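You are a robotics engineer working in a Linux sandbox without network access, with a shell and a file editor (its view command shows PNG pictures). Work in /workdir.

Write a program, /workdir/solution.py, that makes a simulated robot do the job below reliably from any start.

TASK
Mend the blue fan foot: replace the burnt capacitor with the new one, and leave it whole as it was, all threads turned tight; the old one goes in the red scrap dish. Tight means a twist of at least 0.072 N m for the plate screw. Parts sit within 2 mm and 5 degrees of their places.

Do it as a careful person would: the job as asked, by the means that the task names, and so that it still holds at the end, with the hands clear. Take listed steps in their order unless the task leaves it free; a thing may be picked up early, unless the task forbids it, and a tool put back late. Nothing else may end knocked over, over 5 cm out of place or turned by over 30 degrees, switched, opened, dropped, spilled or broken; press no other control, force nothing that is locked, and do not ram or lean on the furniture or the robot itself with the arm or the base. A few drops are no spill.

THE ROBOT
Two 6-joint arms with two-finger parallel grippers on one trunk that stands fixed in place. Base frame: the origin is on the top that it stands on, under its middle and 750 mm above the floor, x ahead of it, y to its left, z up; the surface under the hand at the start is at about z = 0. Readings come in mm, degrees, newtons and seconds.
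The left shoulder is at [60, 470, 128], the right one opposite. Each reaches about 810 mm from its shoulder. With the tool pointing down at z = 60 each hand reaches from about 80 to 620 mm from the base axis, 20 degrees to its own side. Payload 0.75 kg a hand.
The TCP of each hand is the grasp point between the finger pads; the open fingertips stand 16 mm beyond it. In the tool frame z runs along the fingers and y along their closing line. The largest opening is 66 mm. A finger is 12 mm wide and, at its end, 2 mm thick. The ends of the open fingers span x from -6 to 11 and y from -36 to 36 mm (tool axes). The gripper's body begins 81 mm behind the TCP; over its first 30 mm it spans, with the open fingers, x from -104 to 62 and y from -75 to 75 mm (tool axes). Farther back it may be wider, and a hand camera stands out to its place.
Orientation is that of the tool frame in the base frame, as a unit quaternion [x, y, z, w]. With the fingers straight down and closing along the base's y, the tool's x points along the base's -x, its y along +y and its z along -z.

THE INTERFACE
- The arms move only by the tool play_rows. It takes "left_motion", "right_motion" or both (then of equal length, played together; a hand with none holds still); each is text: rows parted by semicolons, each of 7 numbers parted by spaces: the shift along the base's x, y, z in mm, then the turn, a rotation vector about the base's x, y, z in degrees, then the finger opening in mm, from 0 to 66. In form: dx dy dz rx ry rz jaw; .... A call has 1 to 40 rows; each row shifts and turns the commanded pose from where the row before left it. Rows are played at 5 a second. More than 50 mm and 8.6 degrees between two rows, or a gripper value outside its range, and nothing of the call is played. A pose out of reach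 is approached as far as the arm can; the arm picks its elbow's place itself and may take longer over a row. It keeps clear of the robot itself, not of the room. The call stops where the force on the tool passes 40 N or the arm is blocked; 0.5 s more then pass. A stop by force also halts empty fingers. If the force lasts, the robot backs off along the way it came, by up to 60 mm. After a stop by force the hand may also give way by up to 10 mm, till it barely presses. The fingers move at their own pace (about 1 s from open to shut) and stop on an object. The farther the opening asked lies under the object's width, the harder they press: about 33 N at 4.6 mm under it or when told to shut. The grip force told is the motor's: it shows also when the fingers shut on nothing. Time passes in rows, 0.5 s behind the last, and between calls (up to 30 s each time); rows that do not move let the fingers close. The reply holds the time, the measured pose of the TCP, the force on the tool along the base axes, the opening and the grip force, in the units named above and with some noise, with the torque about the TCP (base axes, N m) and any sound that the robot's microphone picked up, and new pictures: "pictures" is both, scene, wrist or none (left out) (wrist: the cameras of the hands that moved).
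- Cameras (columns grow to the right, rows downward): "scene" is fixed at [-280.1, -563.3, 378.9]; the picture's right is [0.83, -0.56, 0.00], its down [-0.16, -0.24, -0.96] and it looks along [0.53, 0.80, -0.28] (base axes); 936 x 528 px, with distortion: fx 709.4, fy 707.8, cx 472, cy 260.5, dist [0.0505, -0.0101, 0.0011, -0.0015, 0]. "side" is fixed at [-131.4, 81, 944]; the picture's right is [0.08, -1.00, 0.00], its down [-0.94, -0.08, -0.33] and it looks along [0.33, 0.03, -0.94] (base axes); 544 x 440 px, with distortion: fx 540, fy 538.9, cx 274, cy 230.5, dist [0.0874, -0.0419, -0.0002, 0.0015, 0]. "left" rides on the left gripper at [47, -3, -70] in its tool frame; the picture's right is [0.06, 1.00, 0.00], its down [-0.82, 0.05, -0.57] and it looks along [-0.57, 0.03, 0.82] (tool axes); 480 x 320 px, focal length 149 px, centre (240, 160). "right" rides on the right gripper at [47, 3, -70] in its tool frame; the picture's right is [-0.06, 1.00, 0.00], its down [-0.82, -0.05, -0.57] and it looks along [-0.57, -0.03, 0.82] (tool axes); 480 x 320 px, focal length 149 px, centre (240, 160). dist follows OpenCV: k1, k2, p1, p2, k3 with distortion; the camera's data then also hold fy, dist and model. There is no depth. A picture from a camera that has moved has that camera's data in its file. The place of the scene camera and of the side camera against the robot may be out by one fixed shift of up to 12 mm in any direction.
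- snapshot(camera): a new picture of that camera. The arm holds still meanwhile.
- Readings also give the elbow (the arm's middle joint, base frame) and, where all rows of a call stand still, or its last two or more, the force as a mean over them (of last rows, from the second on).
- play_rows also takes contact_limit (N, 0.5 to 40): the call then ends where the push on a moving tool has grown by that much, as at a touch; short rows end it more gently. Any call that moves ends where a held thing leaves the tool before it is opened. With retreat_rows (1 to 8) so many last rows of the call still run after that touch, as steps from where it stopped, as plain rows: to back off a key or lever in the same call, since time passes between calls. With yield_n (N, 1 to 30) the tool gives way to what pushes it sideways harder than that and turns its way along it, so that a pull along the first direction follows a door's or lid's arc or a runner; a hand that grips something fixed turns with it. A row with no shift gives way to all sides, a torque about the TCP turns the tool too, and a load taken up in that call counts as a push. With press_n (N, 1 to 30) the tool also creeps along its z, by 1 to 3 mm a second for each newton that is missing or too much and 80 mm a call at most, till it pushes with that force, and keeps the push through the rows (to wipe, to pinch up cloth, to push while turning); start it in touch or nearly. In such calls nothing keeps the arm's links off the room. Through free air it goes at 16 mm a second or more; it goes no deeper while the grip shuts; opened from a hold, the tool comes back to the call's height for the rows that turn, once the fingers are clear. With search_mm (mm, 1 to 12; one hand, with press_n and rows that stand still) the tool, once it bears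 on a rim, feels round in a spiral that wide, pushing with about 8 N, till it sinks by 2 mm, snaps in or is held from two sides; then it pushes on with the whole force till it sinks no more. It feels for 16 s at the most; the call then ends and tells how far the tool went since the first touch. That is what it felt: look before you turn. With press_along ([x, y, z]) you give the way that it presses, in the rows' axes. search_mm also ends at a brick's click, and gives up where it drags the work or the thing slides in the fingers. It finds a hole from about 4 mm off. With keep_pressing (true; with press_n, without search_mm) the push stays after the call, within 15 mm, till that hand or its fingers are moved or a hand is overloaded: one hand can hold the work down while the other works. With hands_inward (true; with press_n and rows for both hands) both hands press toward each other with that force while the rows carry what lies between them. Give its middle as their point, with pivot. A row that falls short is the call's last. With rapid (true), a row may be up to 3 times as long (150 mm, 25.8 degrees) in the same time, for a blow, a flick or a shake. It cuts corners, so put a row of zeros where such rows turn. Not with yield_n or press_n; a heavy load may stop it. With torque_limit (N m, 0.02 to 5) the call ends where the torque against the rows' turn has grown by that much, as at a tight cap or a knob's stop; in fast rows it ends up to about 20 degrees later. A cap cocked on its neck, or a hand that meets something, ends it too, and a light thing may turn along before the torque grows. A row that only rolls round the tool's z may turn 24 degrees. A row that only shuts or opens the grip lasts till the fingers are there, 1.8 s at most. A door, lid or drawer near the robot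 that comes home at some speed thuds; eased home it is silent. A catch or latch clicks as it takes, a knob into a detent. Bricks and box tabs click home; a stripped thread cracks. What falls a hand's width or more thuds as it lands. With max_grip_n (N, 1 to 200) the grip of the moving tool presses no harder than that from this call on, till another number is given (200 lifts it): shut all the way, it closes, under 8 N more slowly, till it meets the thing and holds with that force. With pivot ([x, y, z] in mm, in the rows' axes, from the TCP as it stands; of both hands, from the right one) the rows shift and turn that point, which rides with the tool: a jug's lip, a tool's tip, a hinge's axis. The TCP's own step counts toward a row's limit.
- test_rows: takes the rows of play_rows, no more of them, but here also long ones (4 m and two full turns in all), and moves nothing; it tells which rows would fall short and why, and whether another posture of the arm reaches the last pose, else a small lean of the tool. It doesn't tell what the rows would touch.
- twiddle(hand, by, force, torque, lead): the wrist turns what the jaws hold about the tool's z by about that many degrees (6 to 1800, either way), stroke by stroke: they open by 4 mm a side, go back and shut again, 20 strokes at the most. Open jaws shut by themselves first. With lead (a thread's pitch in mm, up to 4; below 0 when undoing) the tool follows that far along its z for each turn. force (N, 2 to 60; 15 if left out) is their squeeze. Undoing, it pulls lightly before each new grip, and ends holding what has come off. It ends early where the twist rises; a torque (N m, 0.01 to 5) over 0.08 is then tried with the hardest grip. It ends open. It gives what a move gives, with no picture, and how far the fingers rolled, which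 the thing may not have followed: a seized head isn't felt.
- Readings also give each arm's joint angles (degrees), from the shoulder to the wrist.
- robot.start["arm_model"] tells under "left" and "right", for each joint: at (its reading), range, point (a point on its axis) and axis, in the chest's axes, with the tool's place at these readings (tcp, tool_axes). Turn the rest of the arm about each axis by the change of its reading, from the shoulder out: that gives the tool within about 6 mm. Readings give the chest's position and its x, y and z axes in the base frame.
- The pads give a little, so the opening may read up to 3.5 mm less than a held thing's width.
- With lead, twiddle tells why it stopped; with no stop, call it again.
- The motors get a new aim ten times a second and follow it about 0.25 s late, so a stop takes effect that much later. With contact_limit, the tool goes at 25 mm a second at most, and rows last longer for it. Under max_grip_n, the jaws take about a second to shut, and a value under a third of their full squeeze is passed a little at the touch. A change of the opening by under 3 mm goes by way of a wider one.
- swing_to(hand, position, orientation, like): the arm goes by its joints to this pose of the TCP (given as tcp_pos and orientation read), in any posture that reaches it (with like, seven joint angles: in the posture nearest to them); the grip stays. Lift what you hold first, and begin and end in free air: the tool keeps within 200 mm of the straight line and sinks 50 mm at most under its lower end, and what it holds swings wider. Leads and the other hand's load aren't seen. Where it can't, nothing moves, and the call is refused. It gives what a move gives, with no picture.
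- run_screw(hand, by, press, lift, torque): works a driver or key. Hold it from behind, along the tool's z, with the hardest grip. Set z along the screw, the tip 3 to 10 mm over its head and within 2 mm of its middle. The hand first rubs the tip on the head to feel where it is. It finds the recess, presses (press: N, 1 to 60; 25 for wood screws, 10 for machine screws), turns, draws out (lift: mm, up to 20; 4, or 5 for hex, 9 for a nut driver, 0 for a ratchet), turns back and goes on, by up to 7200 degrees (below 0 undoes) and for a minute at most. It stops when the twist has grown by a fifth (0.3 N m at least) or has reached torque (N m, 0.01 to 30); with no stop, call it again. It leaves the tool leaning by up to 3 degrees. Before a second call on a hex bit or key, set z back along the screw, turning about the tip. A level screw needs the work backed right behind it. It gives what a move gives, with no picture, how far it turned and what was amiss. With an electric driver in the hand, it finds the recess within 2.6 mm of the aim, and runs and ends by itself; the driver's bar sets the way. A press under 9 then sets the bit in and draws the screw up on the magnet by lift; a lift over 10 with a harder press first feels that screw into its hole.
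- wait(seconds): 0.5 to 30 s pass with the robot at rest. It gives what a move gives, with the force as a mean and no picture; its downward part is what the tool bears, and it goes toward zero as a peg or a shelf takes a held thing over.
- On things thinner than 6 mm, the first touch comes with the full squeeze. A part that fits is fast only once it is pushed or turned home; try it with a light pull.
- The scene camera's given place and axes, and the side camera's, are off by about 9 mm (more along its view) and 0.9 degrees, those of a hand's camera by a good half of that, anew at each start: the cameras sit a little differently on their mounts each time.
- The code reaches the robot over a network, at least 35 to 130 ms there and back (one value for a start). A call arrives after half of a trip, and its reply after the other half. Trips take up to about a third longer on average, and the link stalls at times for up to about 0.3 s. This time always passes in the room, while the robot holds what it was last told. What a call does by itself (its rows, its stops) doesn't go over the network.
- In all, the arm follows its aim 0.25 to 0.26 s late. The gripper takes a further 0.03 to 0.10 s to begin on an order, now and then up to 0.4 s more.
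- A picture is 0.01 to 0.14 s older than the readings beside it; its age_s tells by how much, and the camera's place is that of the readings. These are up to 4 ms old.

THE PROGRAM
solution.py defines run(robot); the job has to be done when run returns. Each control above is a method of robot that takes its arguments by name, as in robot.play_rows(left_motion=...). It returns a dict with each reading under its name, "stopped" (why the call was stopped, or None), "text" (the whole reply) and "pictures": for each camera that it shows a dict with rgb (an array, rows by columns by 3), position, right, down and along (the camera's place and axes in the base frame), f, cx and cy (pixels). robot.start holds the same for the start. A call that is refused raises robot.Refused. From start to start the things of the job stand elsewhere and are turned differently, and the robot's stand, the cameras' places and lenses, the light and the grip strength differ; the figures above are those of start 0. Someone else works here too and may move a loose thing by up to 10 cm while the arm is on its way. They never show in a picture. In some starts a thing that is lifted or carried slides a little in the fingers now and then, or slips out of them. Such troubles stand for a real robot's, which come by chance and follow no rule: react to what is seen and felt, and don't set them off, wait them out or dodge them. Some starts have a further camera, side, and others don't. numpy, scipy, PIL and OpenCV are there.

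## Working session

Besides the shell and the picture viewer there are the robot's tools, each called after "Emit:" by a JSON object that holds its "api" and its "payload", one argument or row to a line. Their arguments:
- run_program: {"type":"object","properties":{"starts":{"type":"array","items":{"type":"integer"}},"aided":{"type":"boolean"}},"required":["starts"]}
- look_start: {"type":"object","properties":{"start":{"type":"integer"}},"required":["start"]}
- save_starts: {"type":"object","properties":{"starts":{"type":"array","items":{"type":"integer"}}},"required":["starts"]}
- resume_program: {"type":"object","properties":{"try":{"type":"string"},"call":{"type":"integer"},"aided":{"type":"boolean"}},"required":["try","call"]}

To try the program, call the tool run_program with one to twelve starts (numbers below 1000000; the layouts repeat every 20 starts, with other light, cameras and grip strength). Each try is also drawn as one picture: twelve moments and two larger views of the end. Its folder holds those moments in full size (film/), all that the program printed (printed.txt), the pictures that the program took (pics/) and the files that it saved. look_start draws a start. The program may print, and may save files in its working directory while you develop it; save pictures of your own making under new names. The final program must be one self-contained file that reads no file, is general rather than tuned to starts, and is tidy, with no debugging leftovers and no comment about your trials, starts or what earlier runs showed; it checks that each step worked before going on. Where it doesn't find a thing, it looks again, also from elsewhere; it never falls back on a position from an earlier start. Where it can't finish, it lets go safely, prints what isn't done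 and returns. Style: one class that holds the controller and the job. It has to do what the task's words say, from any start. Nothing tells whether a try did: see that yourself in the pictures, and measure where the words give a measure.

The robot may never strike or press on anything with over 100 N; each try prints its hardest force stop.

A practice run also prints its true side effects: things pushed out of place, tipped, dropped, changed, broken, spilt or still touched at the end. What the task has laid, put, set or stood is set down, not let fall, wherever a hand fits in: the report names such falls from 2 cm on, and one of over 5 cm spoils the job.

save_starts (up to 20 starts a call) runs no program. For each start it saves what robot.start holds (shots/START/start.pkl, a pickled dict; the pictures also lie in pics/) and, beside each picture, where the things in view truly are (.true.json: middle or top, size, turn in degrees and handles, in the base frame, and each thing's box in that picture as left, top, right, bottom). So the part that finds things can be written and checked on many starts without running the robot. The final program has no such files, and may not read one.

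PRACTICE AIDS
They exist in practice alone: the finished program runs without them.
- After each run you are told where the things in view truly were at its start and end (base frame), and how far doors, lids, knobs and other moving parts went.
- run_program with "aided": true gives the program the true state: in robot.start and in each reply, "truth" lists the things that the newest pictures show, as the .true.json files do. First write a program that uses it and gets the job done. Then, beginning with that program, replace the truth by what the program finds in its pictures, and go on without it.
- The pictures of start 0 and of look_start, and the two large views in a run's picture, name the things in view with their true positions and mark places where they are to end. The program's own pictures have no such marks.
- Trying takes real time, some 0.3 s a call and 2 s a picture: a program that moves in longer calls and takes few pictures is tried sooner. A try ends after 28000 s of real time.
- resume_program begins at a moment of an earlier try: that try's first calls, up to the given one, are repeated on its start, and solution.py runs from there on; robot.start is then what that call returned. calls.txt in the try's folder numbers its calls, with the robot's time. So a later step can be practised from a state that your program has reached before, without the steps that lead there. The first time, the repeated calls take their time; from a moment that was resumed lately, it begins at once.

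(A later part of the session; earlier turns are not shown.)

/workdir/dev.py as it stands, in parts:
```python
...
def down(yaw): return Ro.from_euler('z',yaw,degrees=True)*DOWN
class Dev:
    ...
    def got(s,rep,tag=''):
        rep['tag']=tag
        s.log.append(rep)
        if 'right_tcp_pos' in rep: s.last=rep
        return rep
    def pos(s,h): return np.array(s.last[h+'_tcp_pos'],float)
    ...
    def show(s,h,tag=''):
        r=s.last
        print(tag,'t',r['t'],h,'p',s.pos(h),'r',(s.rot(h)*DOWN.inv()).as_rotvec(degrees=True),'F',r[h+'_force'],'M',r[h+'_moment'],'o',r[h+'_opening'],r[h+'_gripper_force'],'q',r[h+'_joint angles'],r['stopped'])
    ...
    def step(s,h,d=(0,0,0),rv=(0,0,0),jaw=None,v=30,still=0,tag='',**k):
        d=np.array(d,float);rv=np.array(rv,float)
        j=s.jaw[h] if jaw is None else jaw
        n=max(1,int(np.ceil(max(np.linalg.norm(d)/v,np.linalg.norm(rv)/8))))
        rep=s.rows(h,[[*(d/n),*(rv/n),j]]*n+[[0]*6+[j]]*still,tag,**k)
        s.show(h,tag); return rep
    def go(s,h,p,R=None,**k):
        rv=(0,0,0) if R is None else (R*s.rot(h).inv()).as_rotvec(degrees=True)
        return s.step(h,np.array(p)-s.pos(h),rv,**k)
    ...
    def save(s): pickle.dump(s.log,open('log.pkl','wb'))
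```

View /workdir/runs/003_start0/film.png

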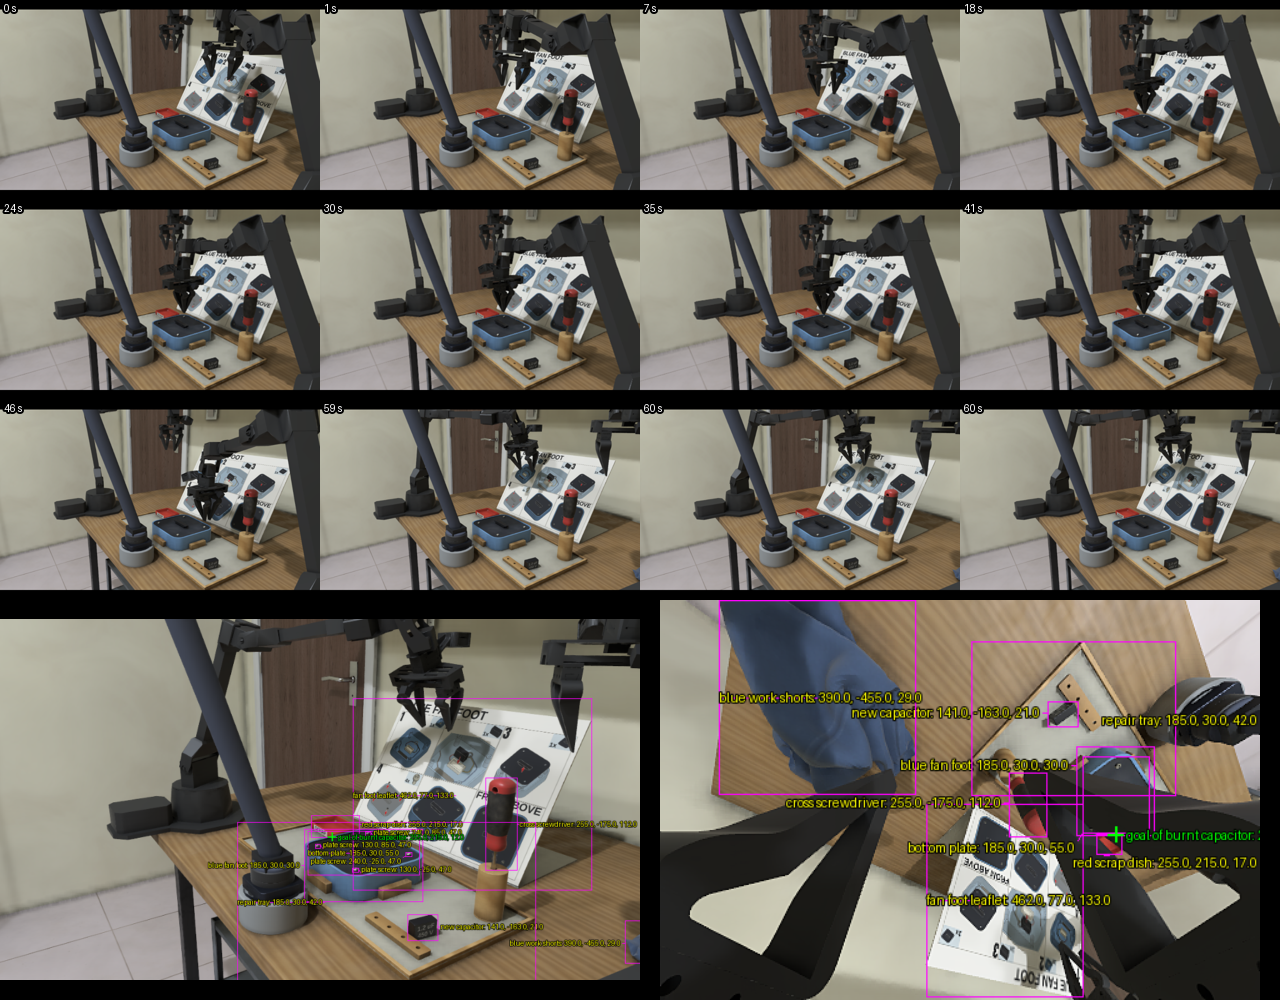

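```bash
cd /workdir; cat > mont.py <<'E'
#!/usr/bin/env python3
# usage: mont.py out cols scale [crop x0,y0,x1,y1 or -] files...
import sys,cv2,numpy as np,os
out,cols,sc,crop=sys.argv[1],int(sys.argv[2]),float(sys.argv[3]),sys.argv[4]
ims=[]
for f in sys.argv[5:]:
    im=cv2.imread(f)
    if crop!='-':
        x0,y0,x1,y1=map(int,crop.split(','));im=im[y0:y1,x0:x1]
    g=float(os.environ.get('G',1))
    im=(255*(im/255.)**g).astype(np.uint8)
    im=cv2.resize(im,None,fx=sc,fy=sc,interpolation=cv2.INTER_CUBIC if sc>1 else cv2.INTER_AREA)
    cv2.putText(im,os.path.basename(f)[:-4],(3,12),0,0.45,(0,255,255),1)
    ims.append(im)
H=max(i.shape[0] for i in ims);W=max(i.shape[1] for i in ims)
ims=[cv2.copyMakeBorder(i,0,H-i.shape[0],0,W-i.shape[1],0) for i in ims]
while len(ims)%cols: ims.append(np.zeros_like(ims[0]))
cv2.imwrite(out,np.vstack([np.hstack(ims[i:i+cols]) for i in range(0,len(ims),cols)]))
E
chmod +x mont.py; cd runs/003_start0/pics; ../../../mont.py ../../../tmp/m.png 2 1.8 - 001_right.png 005_right.png 007_right.png 010_right.png 059_right.png 066_left.png
```

```text
(no output)
```

View /workdir/tmp/m.png

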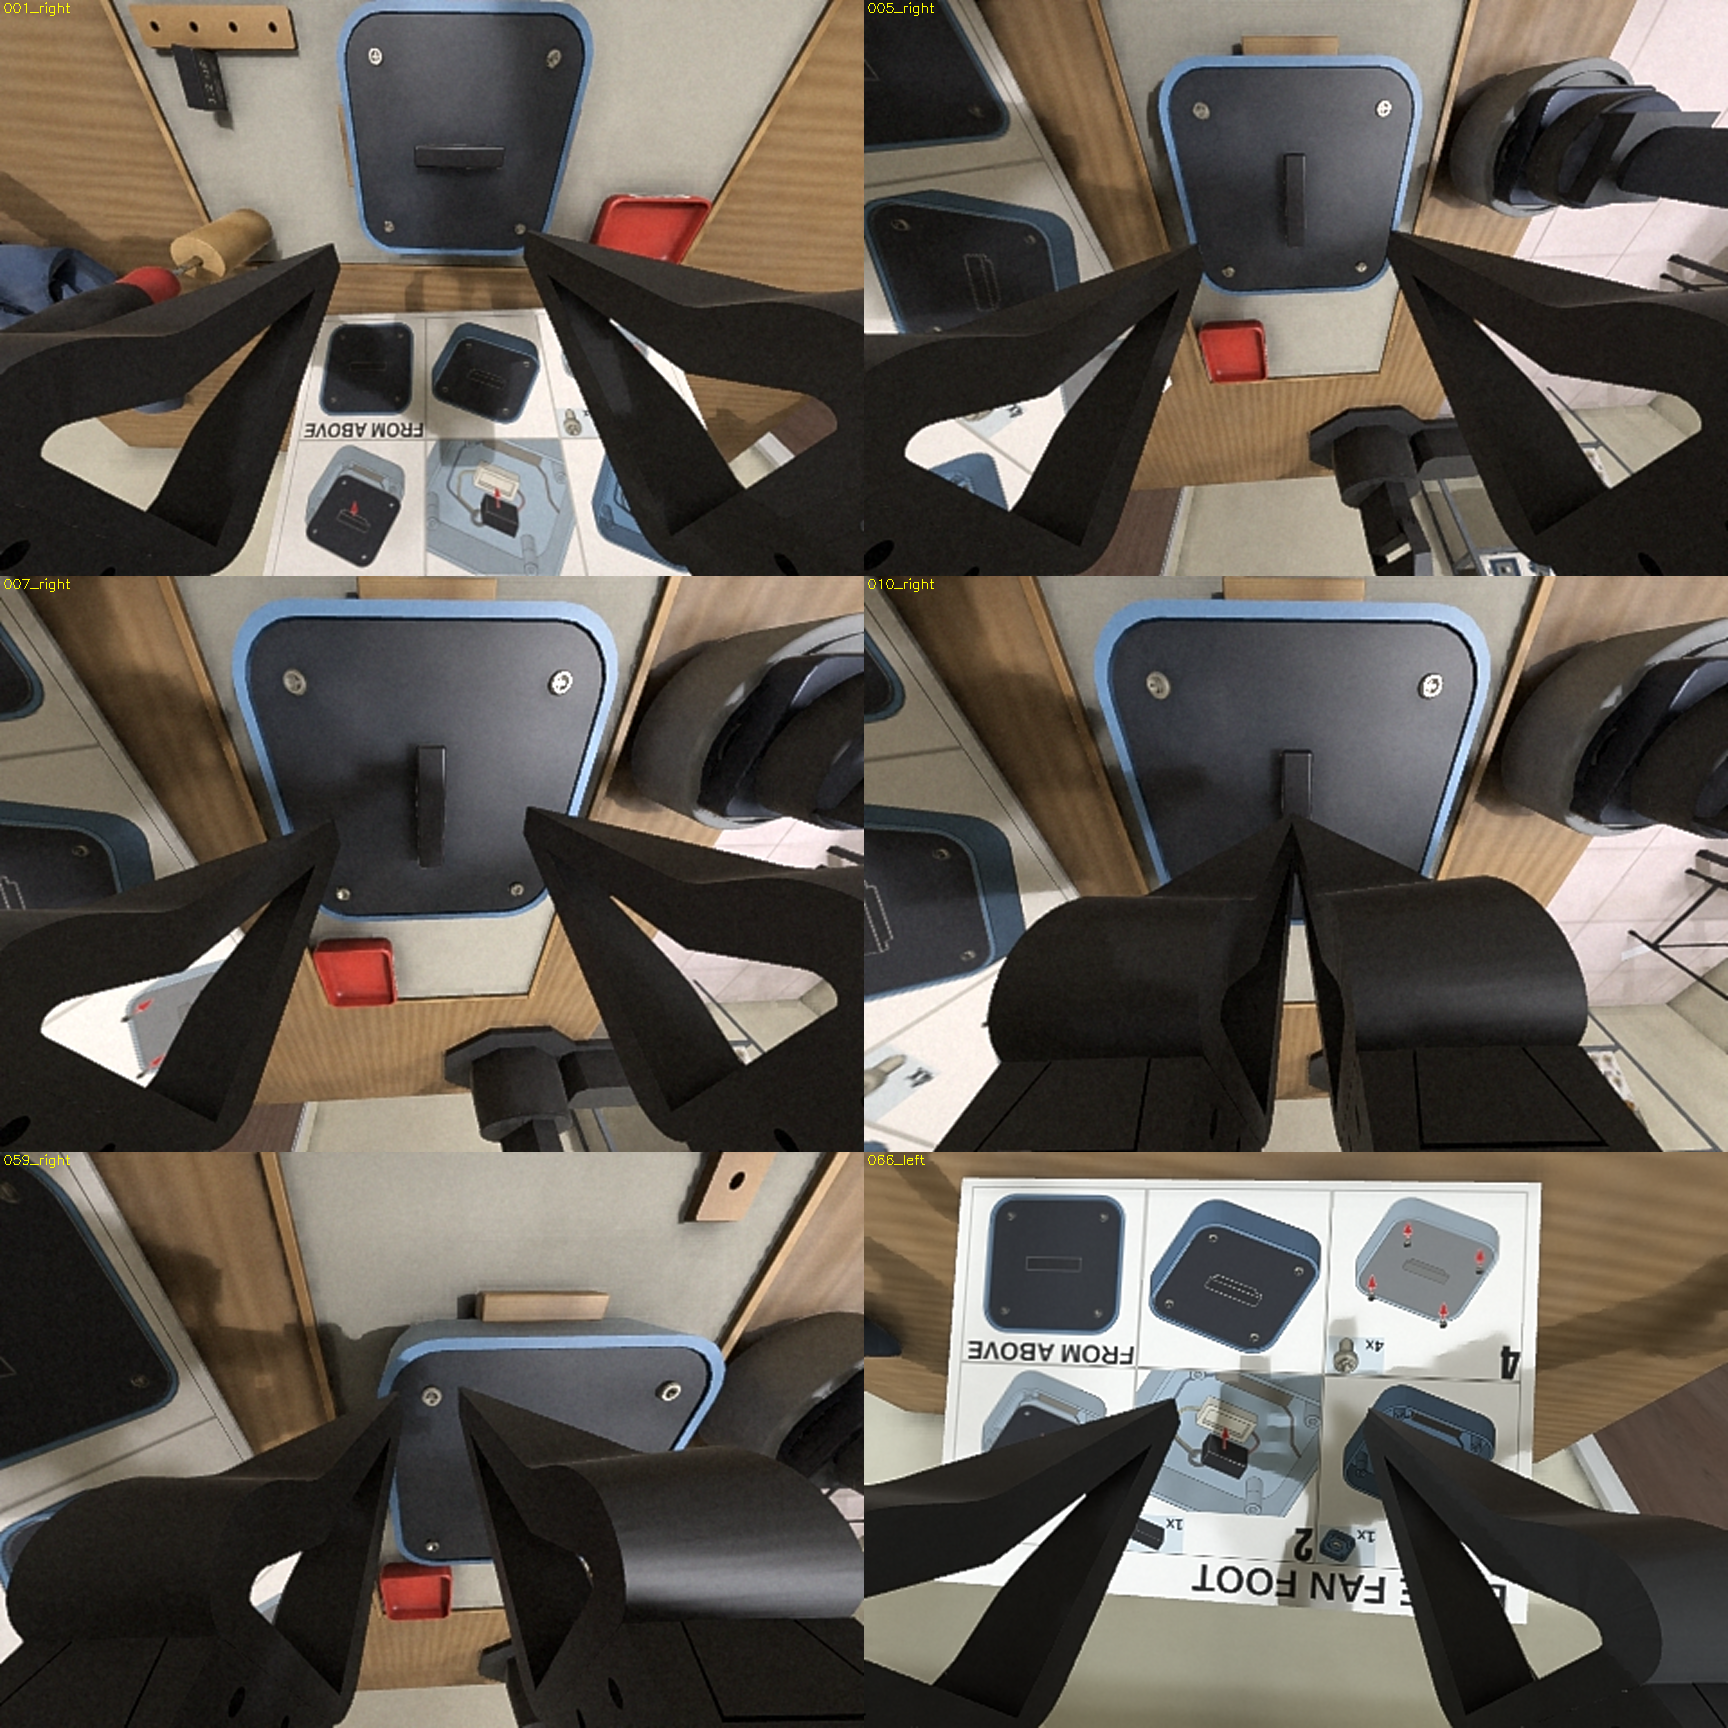

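```bash
cd /workdir; cat > vis.py <<'E'
import numpy as np, cv2
from scipy.spatial.transform import Rotation as Ro
from scipy.optimize import least_squares
from scipy import ndimage as ndi
def T_of(R,p):
    T=np.eye(4);T[:3,:3]=R;T[:3,3]=p;return T
def cam_T(pic):
    R=np.array([pic['right'],pic['down'],pic['along']],float).T
    return T_of(Ro.from_matrix(R).as_matrix(),pic['position'])
def tool_T(rep,h): return T_of(Ro.from_quat(rep[h+'_orientation']).as_matrix(),rep[h+'_tcp_pos'])
def proj(pic,T,P):
    c=(np.asarray(P,float)-T[:3,3])@T[:3,:3]
    z=np.maximum(c[...,2],1e-3)
    return np.stack([pic['cx']-.5+pic['f']*c[...,0]/z,pic['cy']-.5+pic['f']*c[...,1]/z],-1)
def unproj(pic,T,uv,z):
    uv=np.asarray(uv,float)
    d=np.stack([(uv[...,0]-pic['cx']+.5)/pic['f'],(uv[...,1]-pic['cy']+.5)/pic['f'],np.ones(uv.shape[:-1])],-1)@T[:3,:3].T
    return T[:3,3]+d*((z-T[2,3])/d[...,2])[...,None]
def rrect(a,b,r,z,step=3.):
    P=[];N=[]
    for k in range(4):
        c,s=np.cos(k*np.pi/2),np.sin(k*np.pi/2);M=np.array([[c,-s],[s,c]])
        u,v=(a,b) if k%2==0 else (b,a)
        n=max(1,int(2*(v-r)/step))
        for t in (np.arange(n)+.5)/n*2*(v-r)-(v-r): P.append(M@[u,t]);N.append(M@[1,0])
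        n=int(r*np.pi/2/step)
        for t in (np.arange(n)+.5)/max(n,1)*np.pi/2:
            d=np.array([np.cos(t),np.sin(t)]);P.append(M@([u-r,v-r]+r*d));N.append(M@d)
    P=np.array(P);N=np.array(N)
    return np.c_[P,np.full(len(P),z)],np.c_[N,np.zeros(len(P))]
def sample(img,uv):
    return ndi.map_coordinates(img,[uv[...,1],uv[...,0]],order=1,mode='nearest')
def nudge(T,x):
    return T_of(Ro.from_rotvec(x[3:6],degrees=True).as_matrix()@T[:3,:3],T[:3,3]+x[:3])
def topview(pic,T,z,x0,x1,y0,y1,res):
    X,Y=np.meshgrid(np.arange(x0,x1,res),np.arange(y0,y1,res),indexing='ij')
    uv=proj(pic,T,np.stack([X,Y,np.full(X.shape,z)],-1)).astype(np.float32)
    return cv2.remap(pic['rgb'],uv[...,0],uv[...,1],cv2.INTER_CUBIC)
E
cat > tmp/a1.py <<'E'
import sys;sys.path.insert(0,'.')
from vis import *
import pickle
np.set_printoptions(precision=2,suppress=True,linewidth=160)
L=pickle.load(open('runs/003_start0/log.pkl','rb'))
R=[r for r in L if r.get('pictures') and 'right' in r['pictures'] and 'right_tcp_pos' in r]
S=np.array([[240,-25,53.5],[130,-25,53.5],[240,85,53.5],[130,85,53.5]])
for i,uv in ((1,[[388,227],[375,56],[519,229],[554,58]]),(2,[[1201-864,110],[1384-864,108],[1229-864,272],[1361-864,267]]),(3,[[294,682-576],[562,682-576],[343,894-576],[517,890-576]])):
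    r=R[i];pic=r['pictures']['right'];T=cam_T(pic);uv=(np.array(uv)+.5)/1.8-.5
    s=least_squares(lambda x:(proj(pic,nudge(T,x),S)-uv).ravel(),np.zeros(6))
    print(s.x,s.fun)
    print(np.linalg.inv(tool_T(r,'right'))@T)
    T=nudge(T,s.x)
tv=topview(pic,T,52,95,275,-60,120,0.2)
for a,rr in((80,30),(75,25)):
    for p in rrect(a,a,rr,52)[0]: cv2.circle(tv,(int((p[1]+90)*5),int((p[0]+90)*5)),1,(255,0,0),-1)
cv2.imwrite('tmp/m.png',tv[...,::-1])
E
python3 tmp/a1.py
```

```text
[ 5.3  -9.58 -0.76 -0.74  1.53  3.9 ] [ 0.21 -0.1  -0.15 -0.12  0.11  0.1  -0.08  0.12]
[[ -0.06  -0.82  -0.57  48.38]
 [  1.    -0.05  -0.03   3.01]
 [ -0.    -0.57   0.82 -71.11]
 [  0.     0.     0.     1.  ]]
[10.12 -4.5   0.19 -1.34  2.02  3.68] [ 0.03  0.11  0.02  0.08 -0.35 -0.08  0.28 -0.18]
[[ -0.06  -0.82  -0.57  47.24]
 [  1.    -0.05  -0.04   3.99]
 [  0.    -0.57   0.82 -71.34]
 [  0.     0.     0.     1.  ]]
[ 8.09 -4.68  0.38 -1.46  1.51  3.35] [ 0.03  0.04  0.03 -0.04 -0.04  0.02 -0.05 -0.01]
[[ -0.06  -0.82  -0.57  47.31]
 [  1.    -0.05  -0.04   3.98]
 [  0.    -0.58   0.82 -71.3 ]
 [  0.     0.     0.     1.  ]]
```

View /workdir/tmp/m.png

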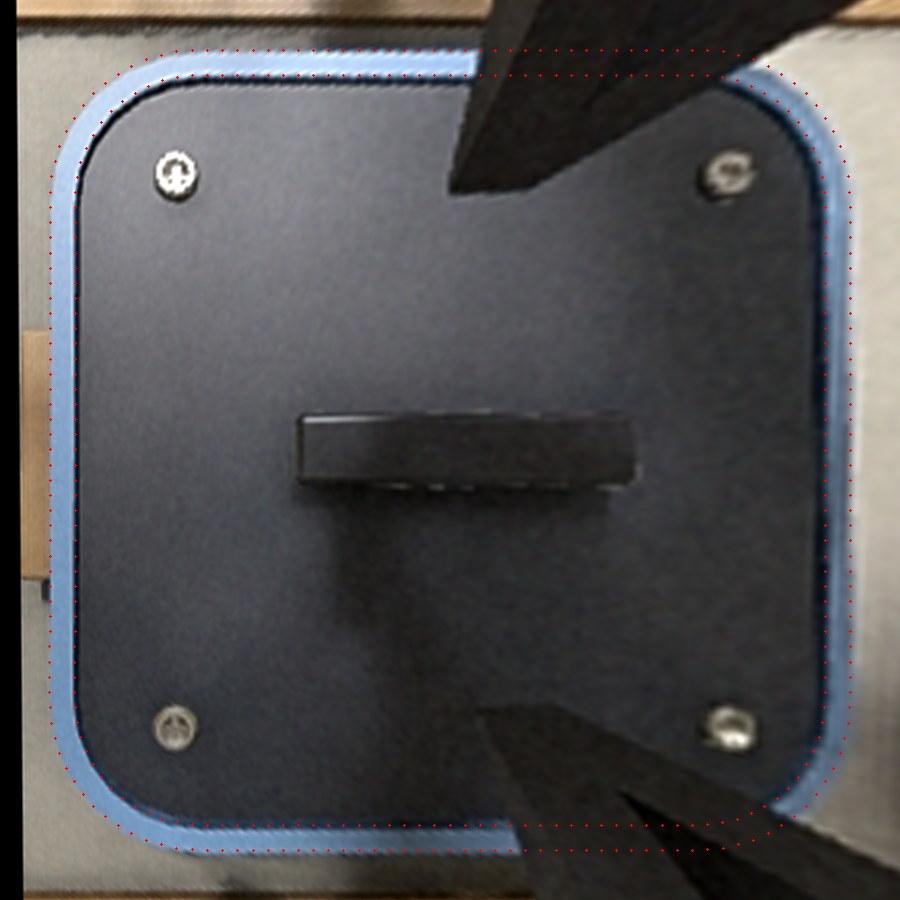

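```bash
cd /workdir; cat > tmp/a2.py <<'E'
import sys;sys.path.insert(0,'.')
from vis import *
import pickle
np.set_printoptions(precision=2,suppress=True,linewidth=160)
ims=[]
for s in range(12):
    d=pickle.load(open(f'shots/{s}/start.pkl','rb'))
    o=[]
    for h in('right','left'):
        pic=d['pictures'][h]
        M=np.linalg.inv(tool_T(d,h))@cam_T(pic)
        o+=[M[:3,3],Ro.from_matrix(M[:3,:3]).as_euler('ZXZ',degrees=True)]
        if s<6:
            im=cv2.resize(pic['rgb'][100:200,150:330],None,fx=3,fy=3,interpolation=cv2.INTER_CUBIC)
            im=(255*(im/255.)**.6).astype(np.uint8)
            for P in [(x,y,16) for x in(-6,0,6) for y in(-33,33)]:
                u=(proj(pic,M,P)-[150,100]+.5)*3
                cv2.circle(im,(int(u[0]),int(u[1])),2,(255,0,0),-1)
            ims.append(im)
    print(s,*o)
L=pickle.load(open('runs/003_start0/log.pkl','rb'))
for r in L:
    if r.get('pictures') and 'right' in r['pictures'] and 'right_tcp_pos' in r:
        M=np.linalg.inv(tool_T(r,'right'))@cam_T(r['pictures']['right']);print(M[:3,3],Ro.from_matrix(M[:3,:3]).as_euler('ZXZ',degrees=True))
cv2.imwrite('tmp/m.png',np.vstack([np.hstack((ims[0::2]+ims[1::2])[i:i+3]) for i in range(0,12,3)])[...,::-1])
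E
python3 tmp/a2.py
```

```text
0 [ 48.18   2.76 -70.79] [ -86.64   35.05 -179.98] [ 46.53  -3.52 -70.59] [-93.41  35.1  179.93]
1 [ 46.08   3.04 -70.91] [-86.42  35.04 179.97] [ 48.01  -2.16 -70.37] [ -93.34   35.1  -179.96]
2 [ 47.87   3.8  -70.9 ] [-86.5   35.12 179.82] [ 47.33  -3.61 -70.88] [-93.44  35.2  179.94]
3 [ 46.54   1.94 -71.2 ] [-86.43  35.11 179.79] [ 47.19  -1.46 -71.07] [-93.36  35.01 179.88]
4 [ 48.53   2.05 -71.35] [-86.46  35.   179.9 ] [ 46.03  -3.21 -70.91] [-93.36  35.07 179.93]
5 [ 48.33   2.46 -70.88] [ -86.88   35.09 -179.83] [ 46.43  -3.58 -70.39] [ -93.69   35.12 -179.75]
6 [ 46.79   1.58 -71.29] [-86.56  35.09 179.99] [ 46.6   -1.68 -71.07] [ -93.41   35.12 -179.93]
7 [ 46.41   2.17 -70.59] [-86.45  35.21 179.89] [ 47.23  -1.56 -70.77] [-93.29  35.2  179.89]
8 [ 47.08   1.53 -71.16] [-86.59  35.02 179.93] [ 46.48  -2.22 -70.78] [ -93.68   35.2  -179.81]
9 [ 48.02   3.45 -71.11] [ -86.66   35.13 -179.95] [ 47.19  -3.68 -70.69] [ -93.5    35.14 -179.95]
10 [ 46.43   2.8  -71.12] [ -86.76   35.18 -179.87] [ 48.09  -1.64 -70.76] [ -93.54   35.15 -179.93]
11 [ 48.33   3.35 -71.3 ] [-86.64  35.16 179.89] [ 47.23  -4.04 -70.71] [-93.39  35.17 179.91]
[ 48.18   2.76 -70.79] [ -86.64   35.05 -179.98]
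[ 48.38   3.01 -71.11] [ -86.52   35.1  -179.93]
[ 47.24   3.99 -71.34] [-86.43  35.07 179.95]
[ 47.31   3.98 -71.3 ] [-86.48  35.13 179.94]
[ 47.31   4.07 -71.21] [-86.53  35.13 179.96]
[ 47.01   3.94 -70.96] [ -86.52   35.1  -179.97]
[ 47.1    4.04 -71.16] [-86.53  35.06 179.9 ]
[ 47.41   3.87 -70.95] [-86.57  35.1  179.9 ]
[ 47.5    3.87 -71.31] [-86.44  35.13 179.91]
[ 46.32   3.09 -70.64] [ -86.67   35.13 -179.9 ]
[ 47.3    3.77 -70.85] [ -86.63   35.09 -179.97]
[ 47.74   3.28 -70.97] [-86.5   35.1  179.95]
```

View /workdir/tmp/m.png

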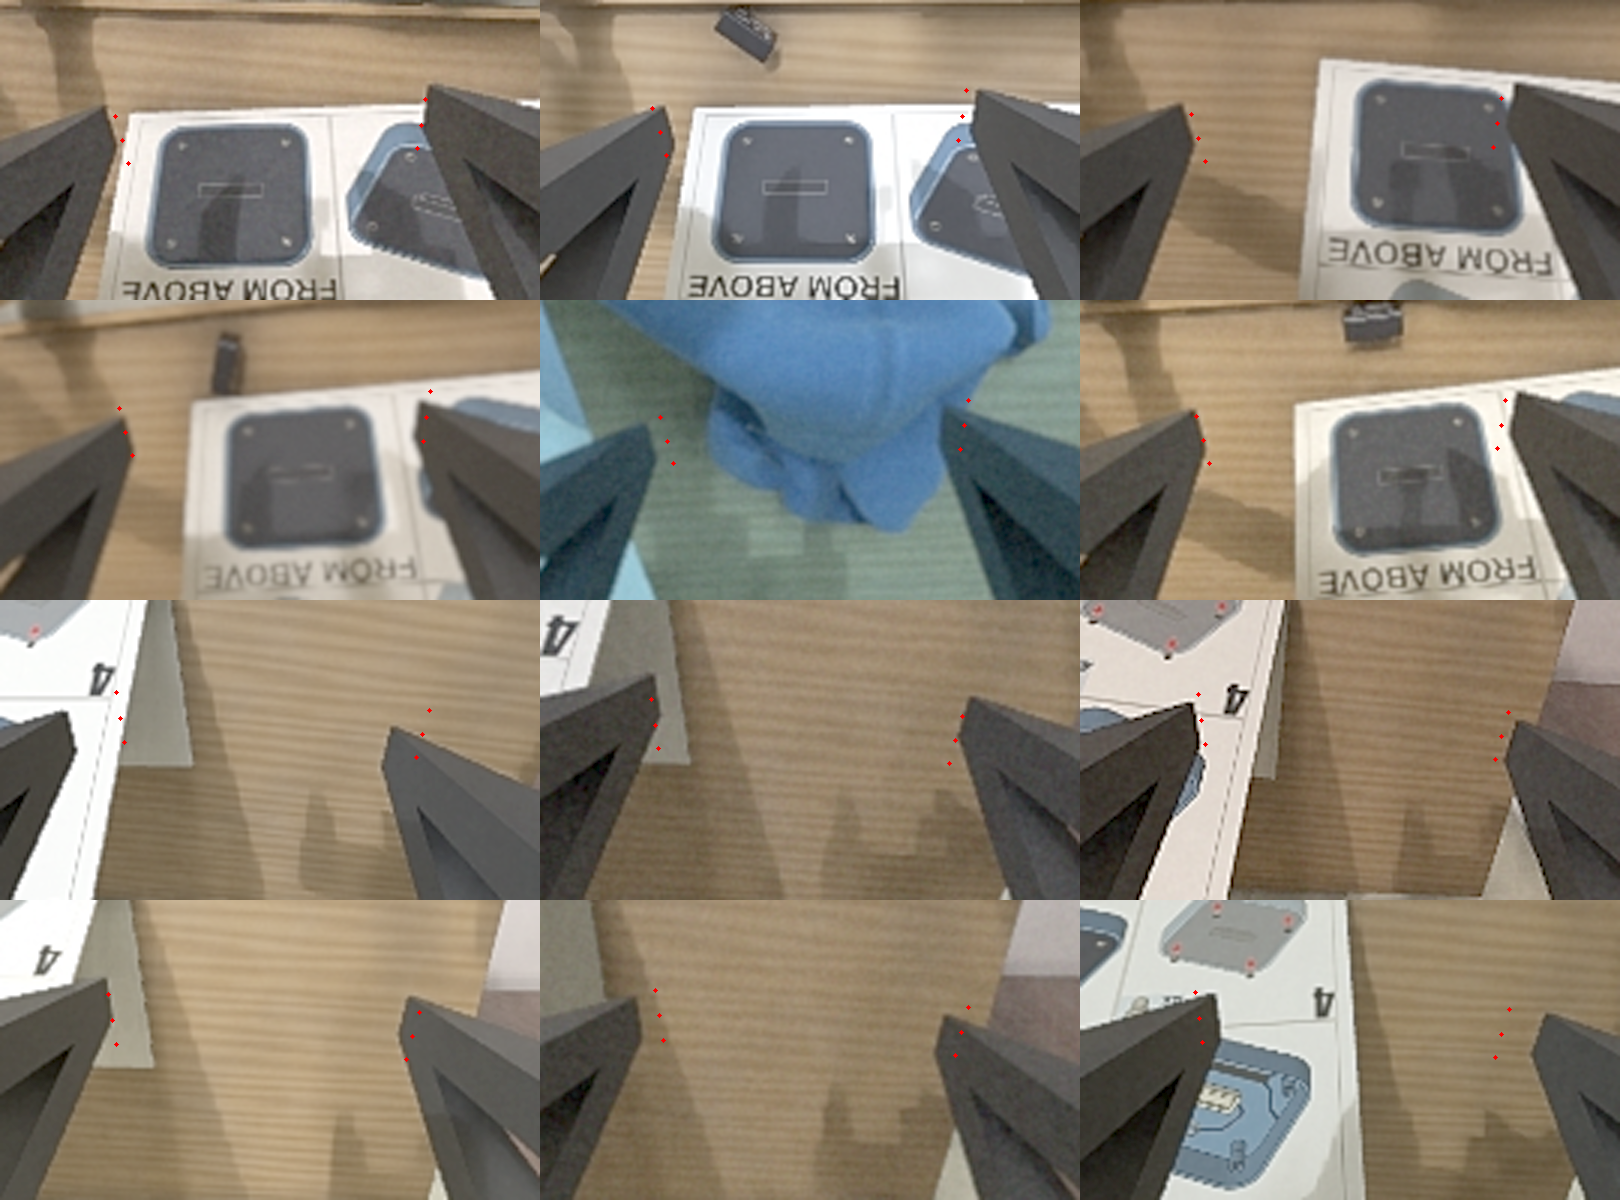

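```bash
cd /workdir; python3 - <<'E'
s=open('dev.py').read()
s=s.replace("        s.show(h,tag); return rep","        rep['cmd']=(h,d,rv,j,n,still)\n        if tag: s.show(h,tag)\n        return rep")
open('dev.py','w').write(s)
E
cat > exp2.py <<'E'
def run(robot):
    d=Dev(robot)
    try:
        d.go('right',[d.pos('right')[0],d.pos('right')[1],300])
        d.go('right',[150,-250,300],down(90))
        d.go('left',[230,330,200],down(-30))
        for j in (66,44,20,8):
            for h in ('right','left'):
                d.step(h,jaw=j,still=2,pictures='wrist')
        h='left'
        d.go(h,[200,120,160],down(-90))
        for i in range(8): d.got(robot.wait(seconds=0.5))
        for i in range(4): d.got(robot.wait(seconds=3))
        for i in range(8): d.step(h)
        for i in range(4): d.step(h,still=10)
        for ax in range(3):
            e=np.eye(3)[ax]
            for sg in (1,-1):
                d.step(h,sg*e*20,v=2)
                for i in range(4): d.step(h)
                for i in range(3): d.got(robot.wait(seconds=1))
            for sg in (1,-1):
                d.step(h,sg*e*3)
                for i in range(5): d.step(h,still=3)
    finally:
        d.save()
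E
cat dev.py exp2.py > solution.py
```

```text
(no output)
```

Emit:
{"api": "run_program", "payload": {
  "starts": [0,1,4,18]
}}

```text
start 0: the program ran to its end; ended at 171 s after 120 calls; force stops 0; side effects: none; picture: runs/004_start0/film.png
truly, at the start (base frame, mm): bottom plate middle [185.0, 30.0, 55.0], turned -90.0 degrees; new capacitor middle [141.0, -163.0, 21.0], turned 171.0 degrees; plate screw middle [130.0, 85.0, 47.0], turned -90.0 degrees; plate screw middle [240.0, 85.0, 47.0], turned -90.0 degrees; plate screw middle [130.0, -25.0, 47.0], turned -90.0 degrees; plate screw middle [240.0, -25.0, 47.0], turned -90.0 degrees; red scrap dish top [255.0, 215.0, 12.0], turned -90.0 degrees; cross screwdriver middle [255.0, -175.0, 112.0], turned 173.0 degrees; blue fan foot middle [185.0, 30.0, 30.0], turned -90.0 degrees; fan foot leaflet middle [462.0, 77.0, 133.0], turned -86.0 degrees; repair tray middle [185.0, 30.0, 42.0], turned -90.0 degrees; red scrap dish middle [255.0, 215.0, 17.0], turned -90.0 degrees
truly, at the end (base frame, mm): bottom plate middle [185.0, 30.0, 55.0], turned -90.0 degrees; new capacitor middle [141.0, -163.0, 21.0], turned 171.0 degrees; plate screw middle [130.0, 85.0, 47.0], turned -90.0 degrees; plate screw middle [240.0, 85.0, 47.0], turned -90.0 degrees; plate screw middle [130.0, -25.0, 47.0], turned -90.0 degrees; plate screw middle [240.0, -25.0, 47.0], turned -90.0 degrees; red scrap dish top [255.0, 215.0, 12.0], turned -90.0 degrees; blue fan foot middle [185.0, 30.0, 30.0], turned -90.0 degrees; repair tray middle [185.0, 30.0, 42.0], turned -90.0 degrees; red scrap dish middle [255.0, 215.0, 17.0], turned -90.0 degrees; cross screwdriver middle [255.0, -175.0,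 112.0], turned 173.0 degrees; fan foot leaflet middle [462.0, 77.0, 133.0], turned -86.0 degrees; blue work shorts middle [390.0, -455.0, 29.0], its own corners (two of the hem, then the upper outer ends) [[356.0, -501.0, 2.0], [452.0, -490.0, 1.0], [458.0, -496.0, 35.0], [391.0, -542.0, 1.0]], the middle of its top edge [479.0, -444.0, 55.0], 24% lying open

start 1: the program ran to its end; ended at 171 s after 120 calls; force stops 0; side effects: none; picture: runs/004_start1/film.png
truly, at the start (base frame, mm): bottom plate middle [185.0, 30.0, 55.0], turned -90.0 degrees; new capacitor middle [323.0, -64.0, 13.0], turned 53.0 degrees; plate screw middle [130.0, 85.0, 47.0], turned -90.0 degrees; plate screw middle [240.0, 85.0, 47.0], turned -90.0 degrees; plate screw middle [130.0, -25.0, 47.0], turned -90.0 degrees; plate screw middle [240.0, -25.0, 47.0], turned -90.0 degrees; red scrap dish top [240.0, 176.0, 12.0], turned 151.0 degrees; cross screwdriver middle [255.0, -175.0, 112.0], turned 173.0 degrees; blue fan foot middle [185.0, 30.0, 30.0], turned -90.0 degrees; repair tray middle [185.0, 30.0, 42.0], turned -90.0 degrees; fan foot leaflet middle [472.0, 103.0, 133.0], turned -89.0 degrees; red scrap dish middle [240.0, 176.0, 17.0], turned 151.0 degrees
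truly, at the end (base frame, mm): bottom plate middle [185.0, 30.0, 55.0], turned -90.0 degrees; new capacitor middle [323.0, -64.0, 13.0], turned 53.0 degrees; plate screw middle [130.0, 85.0, 47.0], turned -90.0 degrees; plate screw middle [240.0, 85.0, 47.0], turned -90.0 degrees; plate screw middle [130.0, -25.0, 47.0], turned -90.0 degrees; plate screw middle [240.0, -25.0, 47.0], turned -90.0 degrees; red scrap dish top [240.0, 176.0, 12.0], turned 151.0 degrees; red scrap dish middle [240.0, 176.0, 17.0], turned 151.0 degrees; blue fan foot middle [185.0, 30.0, 30.0], turned -90.0 degrees; repair tray middle [185.0, 30.0, 42.0], turned -90.0 degrees; cross screwdriver middle [255.0, -175.0, 112.0], turned 173.0 degrees; fan foot leaflet middle [472.0, 103.0, 133.0], turned -89.0 degrees; blue work shorts middle [390.0, -455.0, 29.0], its own corners (two of the hem, then the upper outer ends) [[356.0, -501.0, 2.0], [452.0, -490.0, 1.0], [458.0, -496.0, 35.0], [391.0, -542.0, 1.0]], the middle of its top edge [479.0, -444.0, 55.0], 24% lying open

start 4: the program ran to its end; ended at 170 s after 120 calls; force stops 0; side effects: none; picture: runs/004_start4/film.png
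truly, at the start (base frame, mm): bottom plate middle [185.0, 30.0, 55.0], turned -90.0 degrees; new capacitor middle [141.0, -118.0, 21.0], turned -107.0 degrees; red scrap dish top [255.0, 215.0, 12.0], turned -90.0 degrees; blue work shorts middle [390.0, -455.0, 29.0], its own corners (two of the hem, then the upper outer ends) [[356.0, -501.0, 2.0], [452.0, -490.0, 1.0], [458.0, -496.0, 35.0], [391.0, -542.0, 1.0]], the middle of its top edge [479.0, -444.0, 55.0], 24% lying open; cross screwdriver middle [257.0, -175.0, 112.0], turned 176.0 degrees; red scrap dish middle [255.0, 215.0, 17.0], turned -90.0 degrees; fan foot leaflet middle [440.0, 93.0, 133.0], turned -94.0 degrees
truly, at the end (base frame, mm): bottom plate middle [185.0, 30.0, 55.0], turned -90.0 degrees; new capacitor middle [141.0, -118.0, 21.0], turned -107.0 degrees; plate screw middle [130.0, 85.0, 47.0], turned -90.0 degrees; red scrap dish top [255.0, 215.0, 12.0], turned -90.0 degrees; blue fan foot middle [185.0, 30.0, 30.0], turned -90.0 degrees; red scrap dish middle [255.0, 215.0, 17.0], turned -90.0 degrees; repair tray middle [185.0, 30.0, 42.0], turned -90.0 degrees; cross screwdriver middle [257.0, -175.0, 112.0], turned 176.0 degrees; fan foot leaflet middle [440.0, 93.0, 133.0], turned -94.0 degrees; blue work shorts middle [390.0, -455.0, 29.0], its own corners (two of the hem, then the upper outer ends) [[356.0, -501.0, 2.0], [452.0, -490.0, 1.0], [458.0, -496.0, 35.0], [391.0, -542.0, 1.0]], the middle of its top edge [479.0, -444.0, 55.0], 24% lying open

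start 18: the program ran to its end; ended at 166 s after 120 calls; force stops 0; side effects: none; picture: runs/004_start18/film.png
truly, at the start (base frame, mm): bottom plate middle [185.0, -20.0, 55.0], turned -90.0 degrees; new capacitor middle [138.0, -132.0, 21.0], turned -142.0 degrees; plate screw middle [130.0, 35.0, 47.0], turned -90.0 degrees; plate screw middle [240.0, 35.0, 47.0], turned -90.0 degrees; plate screw middle [130.0, -75.0, 47.0], turned -90.0 degrees; plate screw middle [240.0, -75.0, 47.0], turned -90.0 degrees; red scrap dish top [143.0, 126.0, 12.0], turned -99.0 degrees; cross screwdriver middle [255.0, -225.0, 112.0], turned 173.0 degrees; fan foot leaflet middle [470.0, -45.0, 133.0], turned -101.0 degrees; repair tray middle [185.0, -20.0, 42.0], turned -90.0 degrees; blue fan foot middle [185.0, -20.0, 30.0], turned -90.0 degrees; red scrap dish middle [143.0, 126.0, 17.0], turned -99.0 degrees; blue work shorts middle [391.0, -505.0, 29.0], its own corners (two of the hem, then the upper outer ends) [[356.0, -551.0, 2.0], [453.0, -540.0, 1.0], [458.0, -546.0, 35.0], [391.0, -592.0, 1.0]], the middle of its top edge [479.0, -494.0, 55.0], 24% lying open
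truly, at the end (base frame, mm): bottom plate middle [185.0, -20.0, 55.0], turned -90.0 degrees; new capacitor middle [138.0, -132.0, 21.0], turned -142.0 degrees; plate screw middle [130.0, 35.0, 47.0], turned -90.0 degrees; plate screw middle [240.0, 35.0, 47.0], turned -90.0 degrees; plate screw middle [130.0, -75.0, 47.0], turned -90.0 degrees; plate screw middle [240.0, -75.0, 47.0], turned -90.0 degrees; red scrap dish top [143.0, 126.0, 12.0], turned -99.0 degrees; red scrap dish middle [143.0, 126.0, 17.0], turned -99.0 degrees; blue fan foot middle [185.0, -20.0, 30.0], turned -90.0 degrees; cross screwdriver middle [255.0, -225.0, 112.0], turned 173.0 degrees; repair tray middle [185.0, -20.0, 42.0], turned -90.0 degrees; fan foot leaflet middle [470.0, -45.0, 133.0], turned -101.0 degrees
```

```bash
cd /workdir; python3 -c "import matplotlib; print(matplotlib.__version__)"; cat > plot.py <<'E'
import numpy as np,cv2
COL=[(0,0,220),(0,150,0),(220,0,0),(0,150,220),(180,0,180),(150,150,0),(0,0,0)]
def plot(series,W=800,H=260,title='',marks=None,yl=None):
    im=np.full((H,W,3),255,np.uint8)
    xs=np.concatenate([s[0] for s in series]);ys=np.concatenate([s[1] for s in series])
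    x0,x1=xs.min(),xs.max();y0,y1=yl or (np.nanmin(ys),np.nanmax(ys)+1e-9)
    f=lambda x,y:(int(40+(x-x0)/(x1-x0+1e-9)*(W-50)),int(H-15-(y-y0)/(y1-y0)*(H-30)))
    st=10**np.floor(np.log10((y1-y0)/3));st*=1 if (y1-y0)/st<10 else 2 if (y1-y0)/st<20 else 5
    for y in np.arange(np.ceil(y0/st)*st,y1,st):
        cv2.line(im,f(x0,y),f(x1,y),(220,220,220));cv2.putText(im,'%g'%round(y,4),(0,f(x0,y)[1]+4),0,.35,(0,0,0))
    for x,t in marks or []:
        cv2.line(im,f(x,y0),f(x,y1),(200,200,200));cv2.putText(im,str(t),(f(x,y0)[0],H-2),0,.35,(0,0,0))
    for k,(x,y) in enumerate(series):
        P=[f(a,b) for a,b in zip(x,y) if np.isfinite(b)]
        cv2.polylines(im,[np.array(P)],False,COL[k%7],1,cv2.LINE_AA)
        for p in P: cv2.circle(im,p,1,COL[k%7],-1)
    cv2.putText(im,title,(45,12),0,.45,(0,0,0))
    return im
E
cat > tmp/a3.py <<'E'
import sys;sys.path.insert(0,'.')
from vis import *
from plot import plot
import pickle
ims=[]
for s in (0,1,4,18):
    L=pickle.load(open(f'runs/004_start{s}/log.pkl','rb'))
    c=np.array(L[0]['left_tcp_pos']);R=Ro.from_quat(L[0]['left_orientation']);E=[];M=[];A=[]
    for i,r in enumerate(L):
        if 'cmd' in r and r['cmd'][0]=='left':
            c=c+r['cmd'][1];R=Ro.from_rotvec(r['cmd'][2],degrees=True)*R
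            if np.any(r['cmd'][1]): k=np.argmax(abs(r['cmd'][1]));M.append((i,'xyz'[k]+'%d'%r['cmd'][1][k]))
        E.append(r['left_tcp_pos']-c);A.append((Ro.from_quat(r['left_orientation'])*R.inv()).as_rotvec(degrees=True))
    E=np.array(E);A=np.array(A);x=np.arange(len(E))
    ims.append(np.hstack([plot([(x,E[:,k]) for k in range(3)],W=1000,marks=M),plot([(x,A[:,k]) for k in range(3)],W=500)]))
cv2.imwrite('tmp/m.png',np.vstack(ims))
E
python3 tmp/a3.py
```

```text
Traceback (most recent call last):
  File "<string>", line 1, in <module>
    import matplotlib; print(matplotlib.__version__)
    ^^^^^^^^^^^^^^^^^
ModuleNotFoundError: No module named 'matplotlib'
```

View /workdir/tmp/m.png

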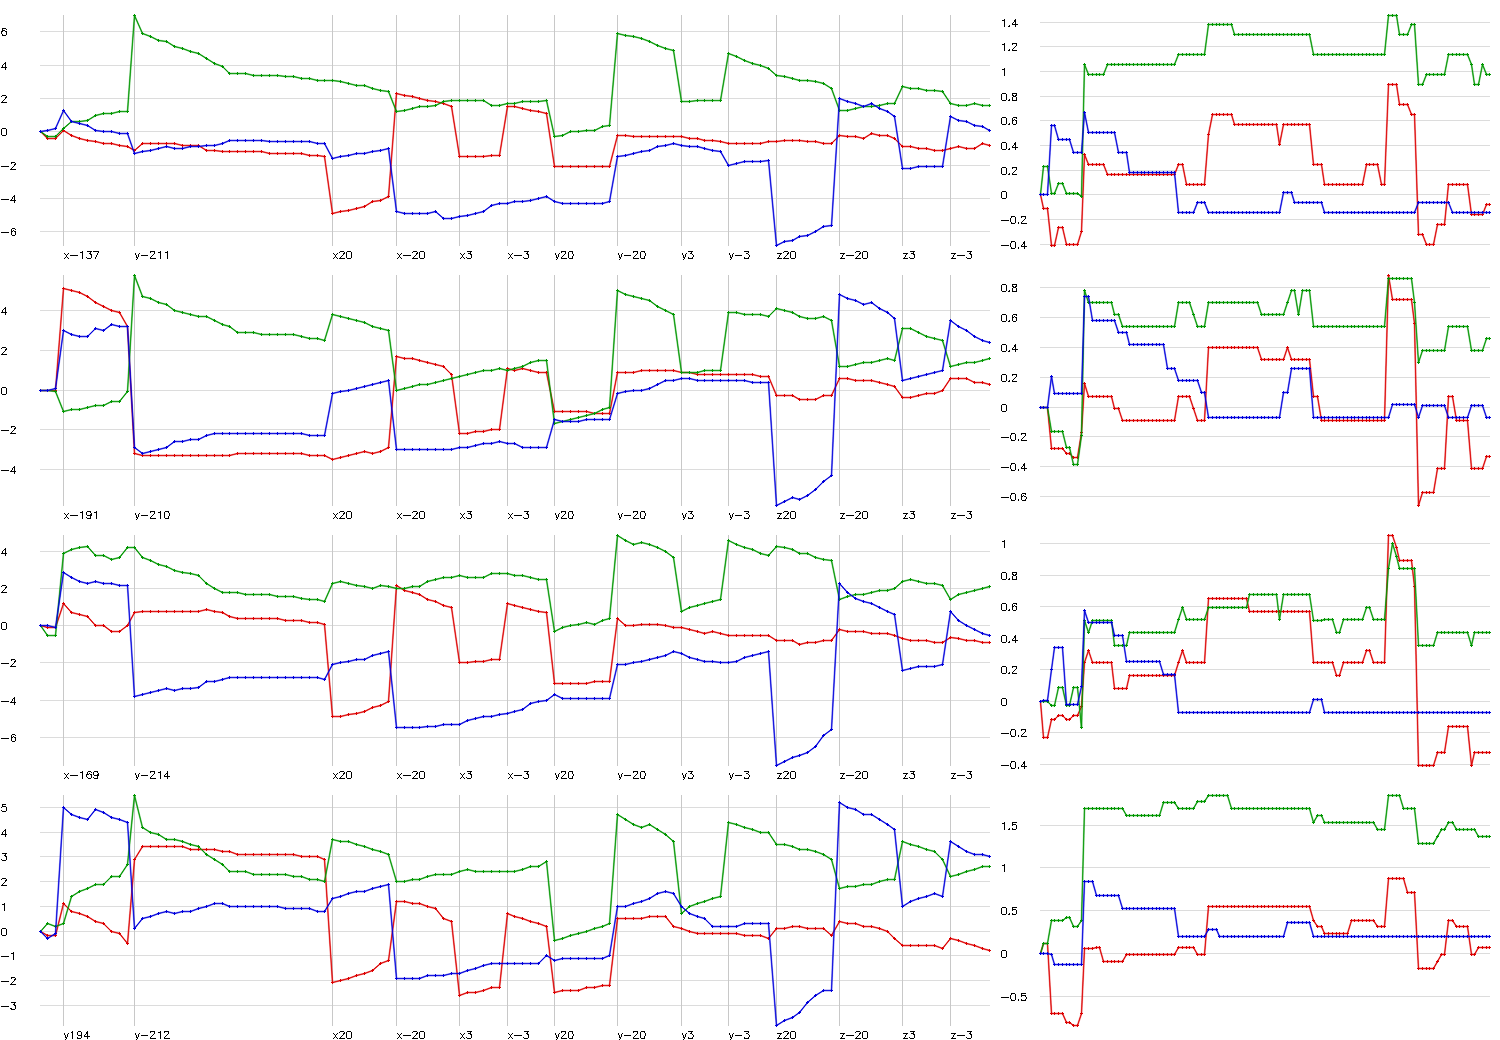

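```bash
cd /workdir; ls runs/004_start1/pics | grep png | tr '\n' ' '; G=0.6 ./mont.py tmp/m.png 2 2 - $(ls runs/004_start1/pics/*left.png | tail -4)
```

```text
000_left.png 000_right.png 000_scene.png 000_side.png 005_right.png 006_left.png 007_right.png 008_left.png 010_right.png 011_left.png 012_right.png 013_left.png 
```

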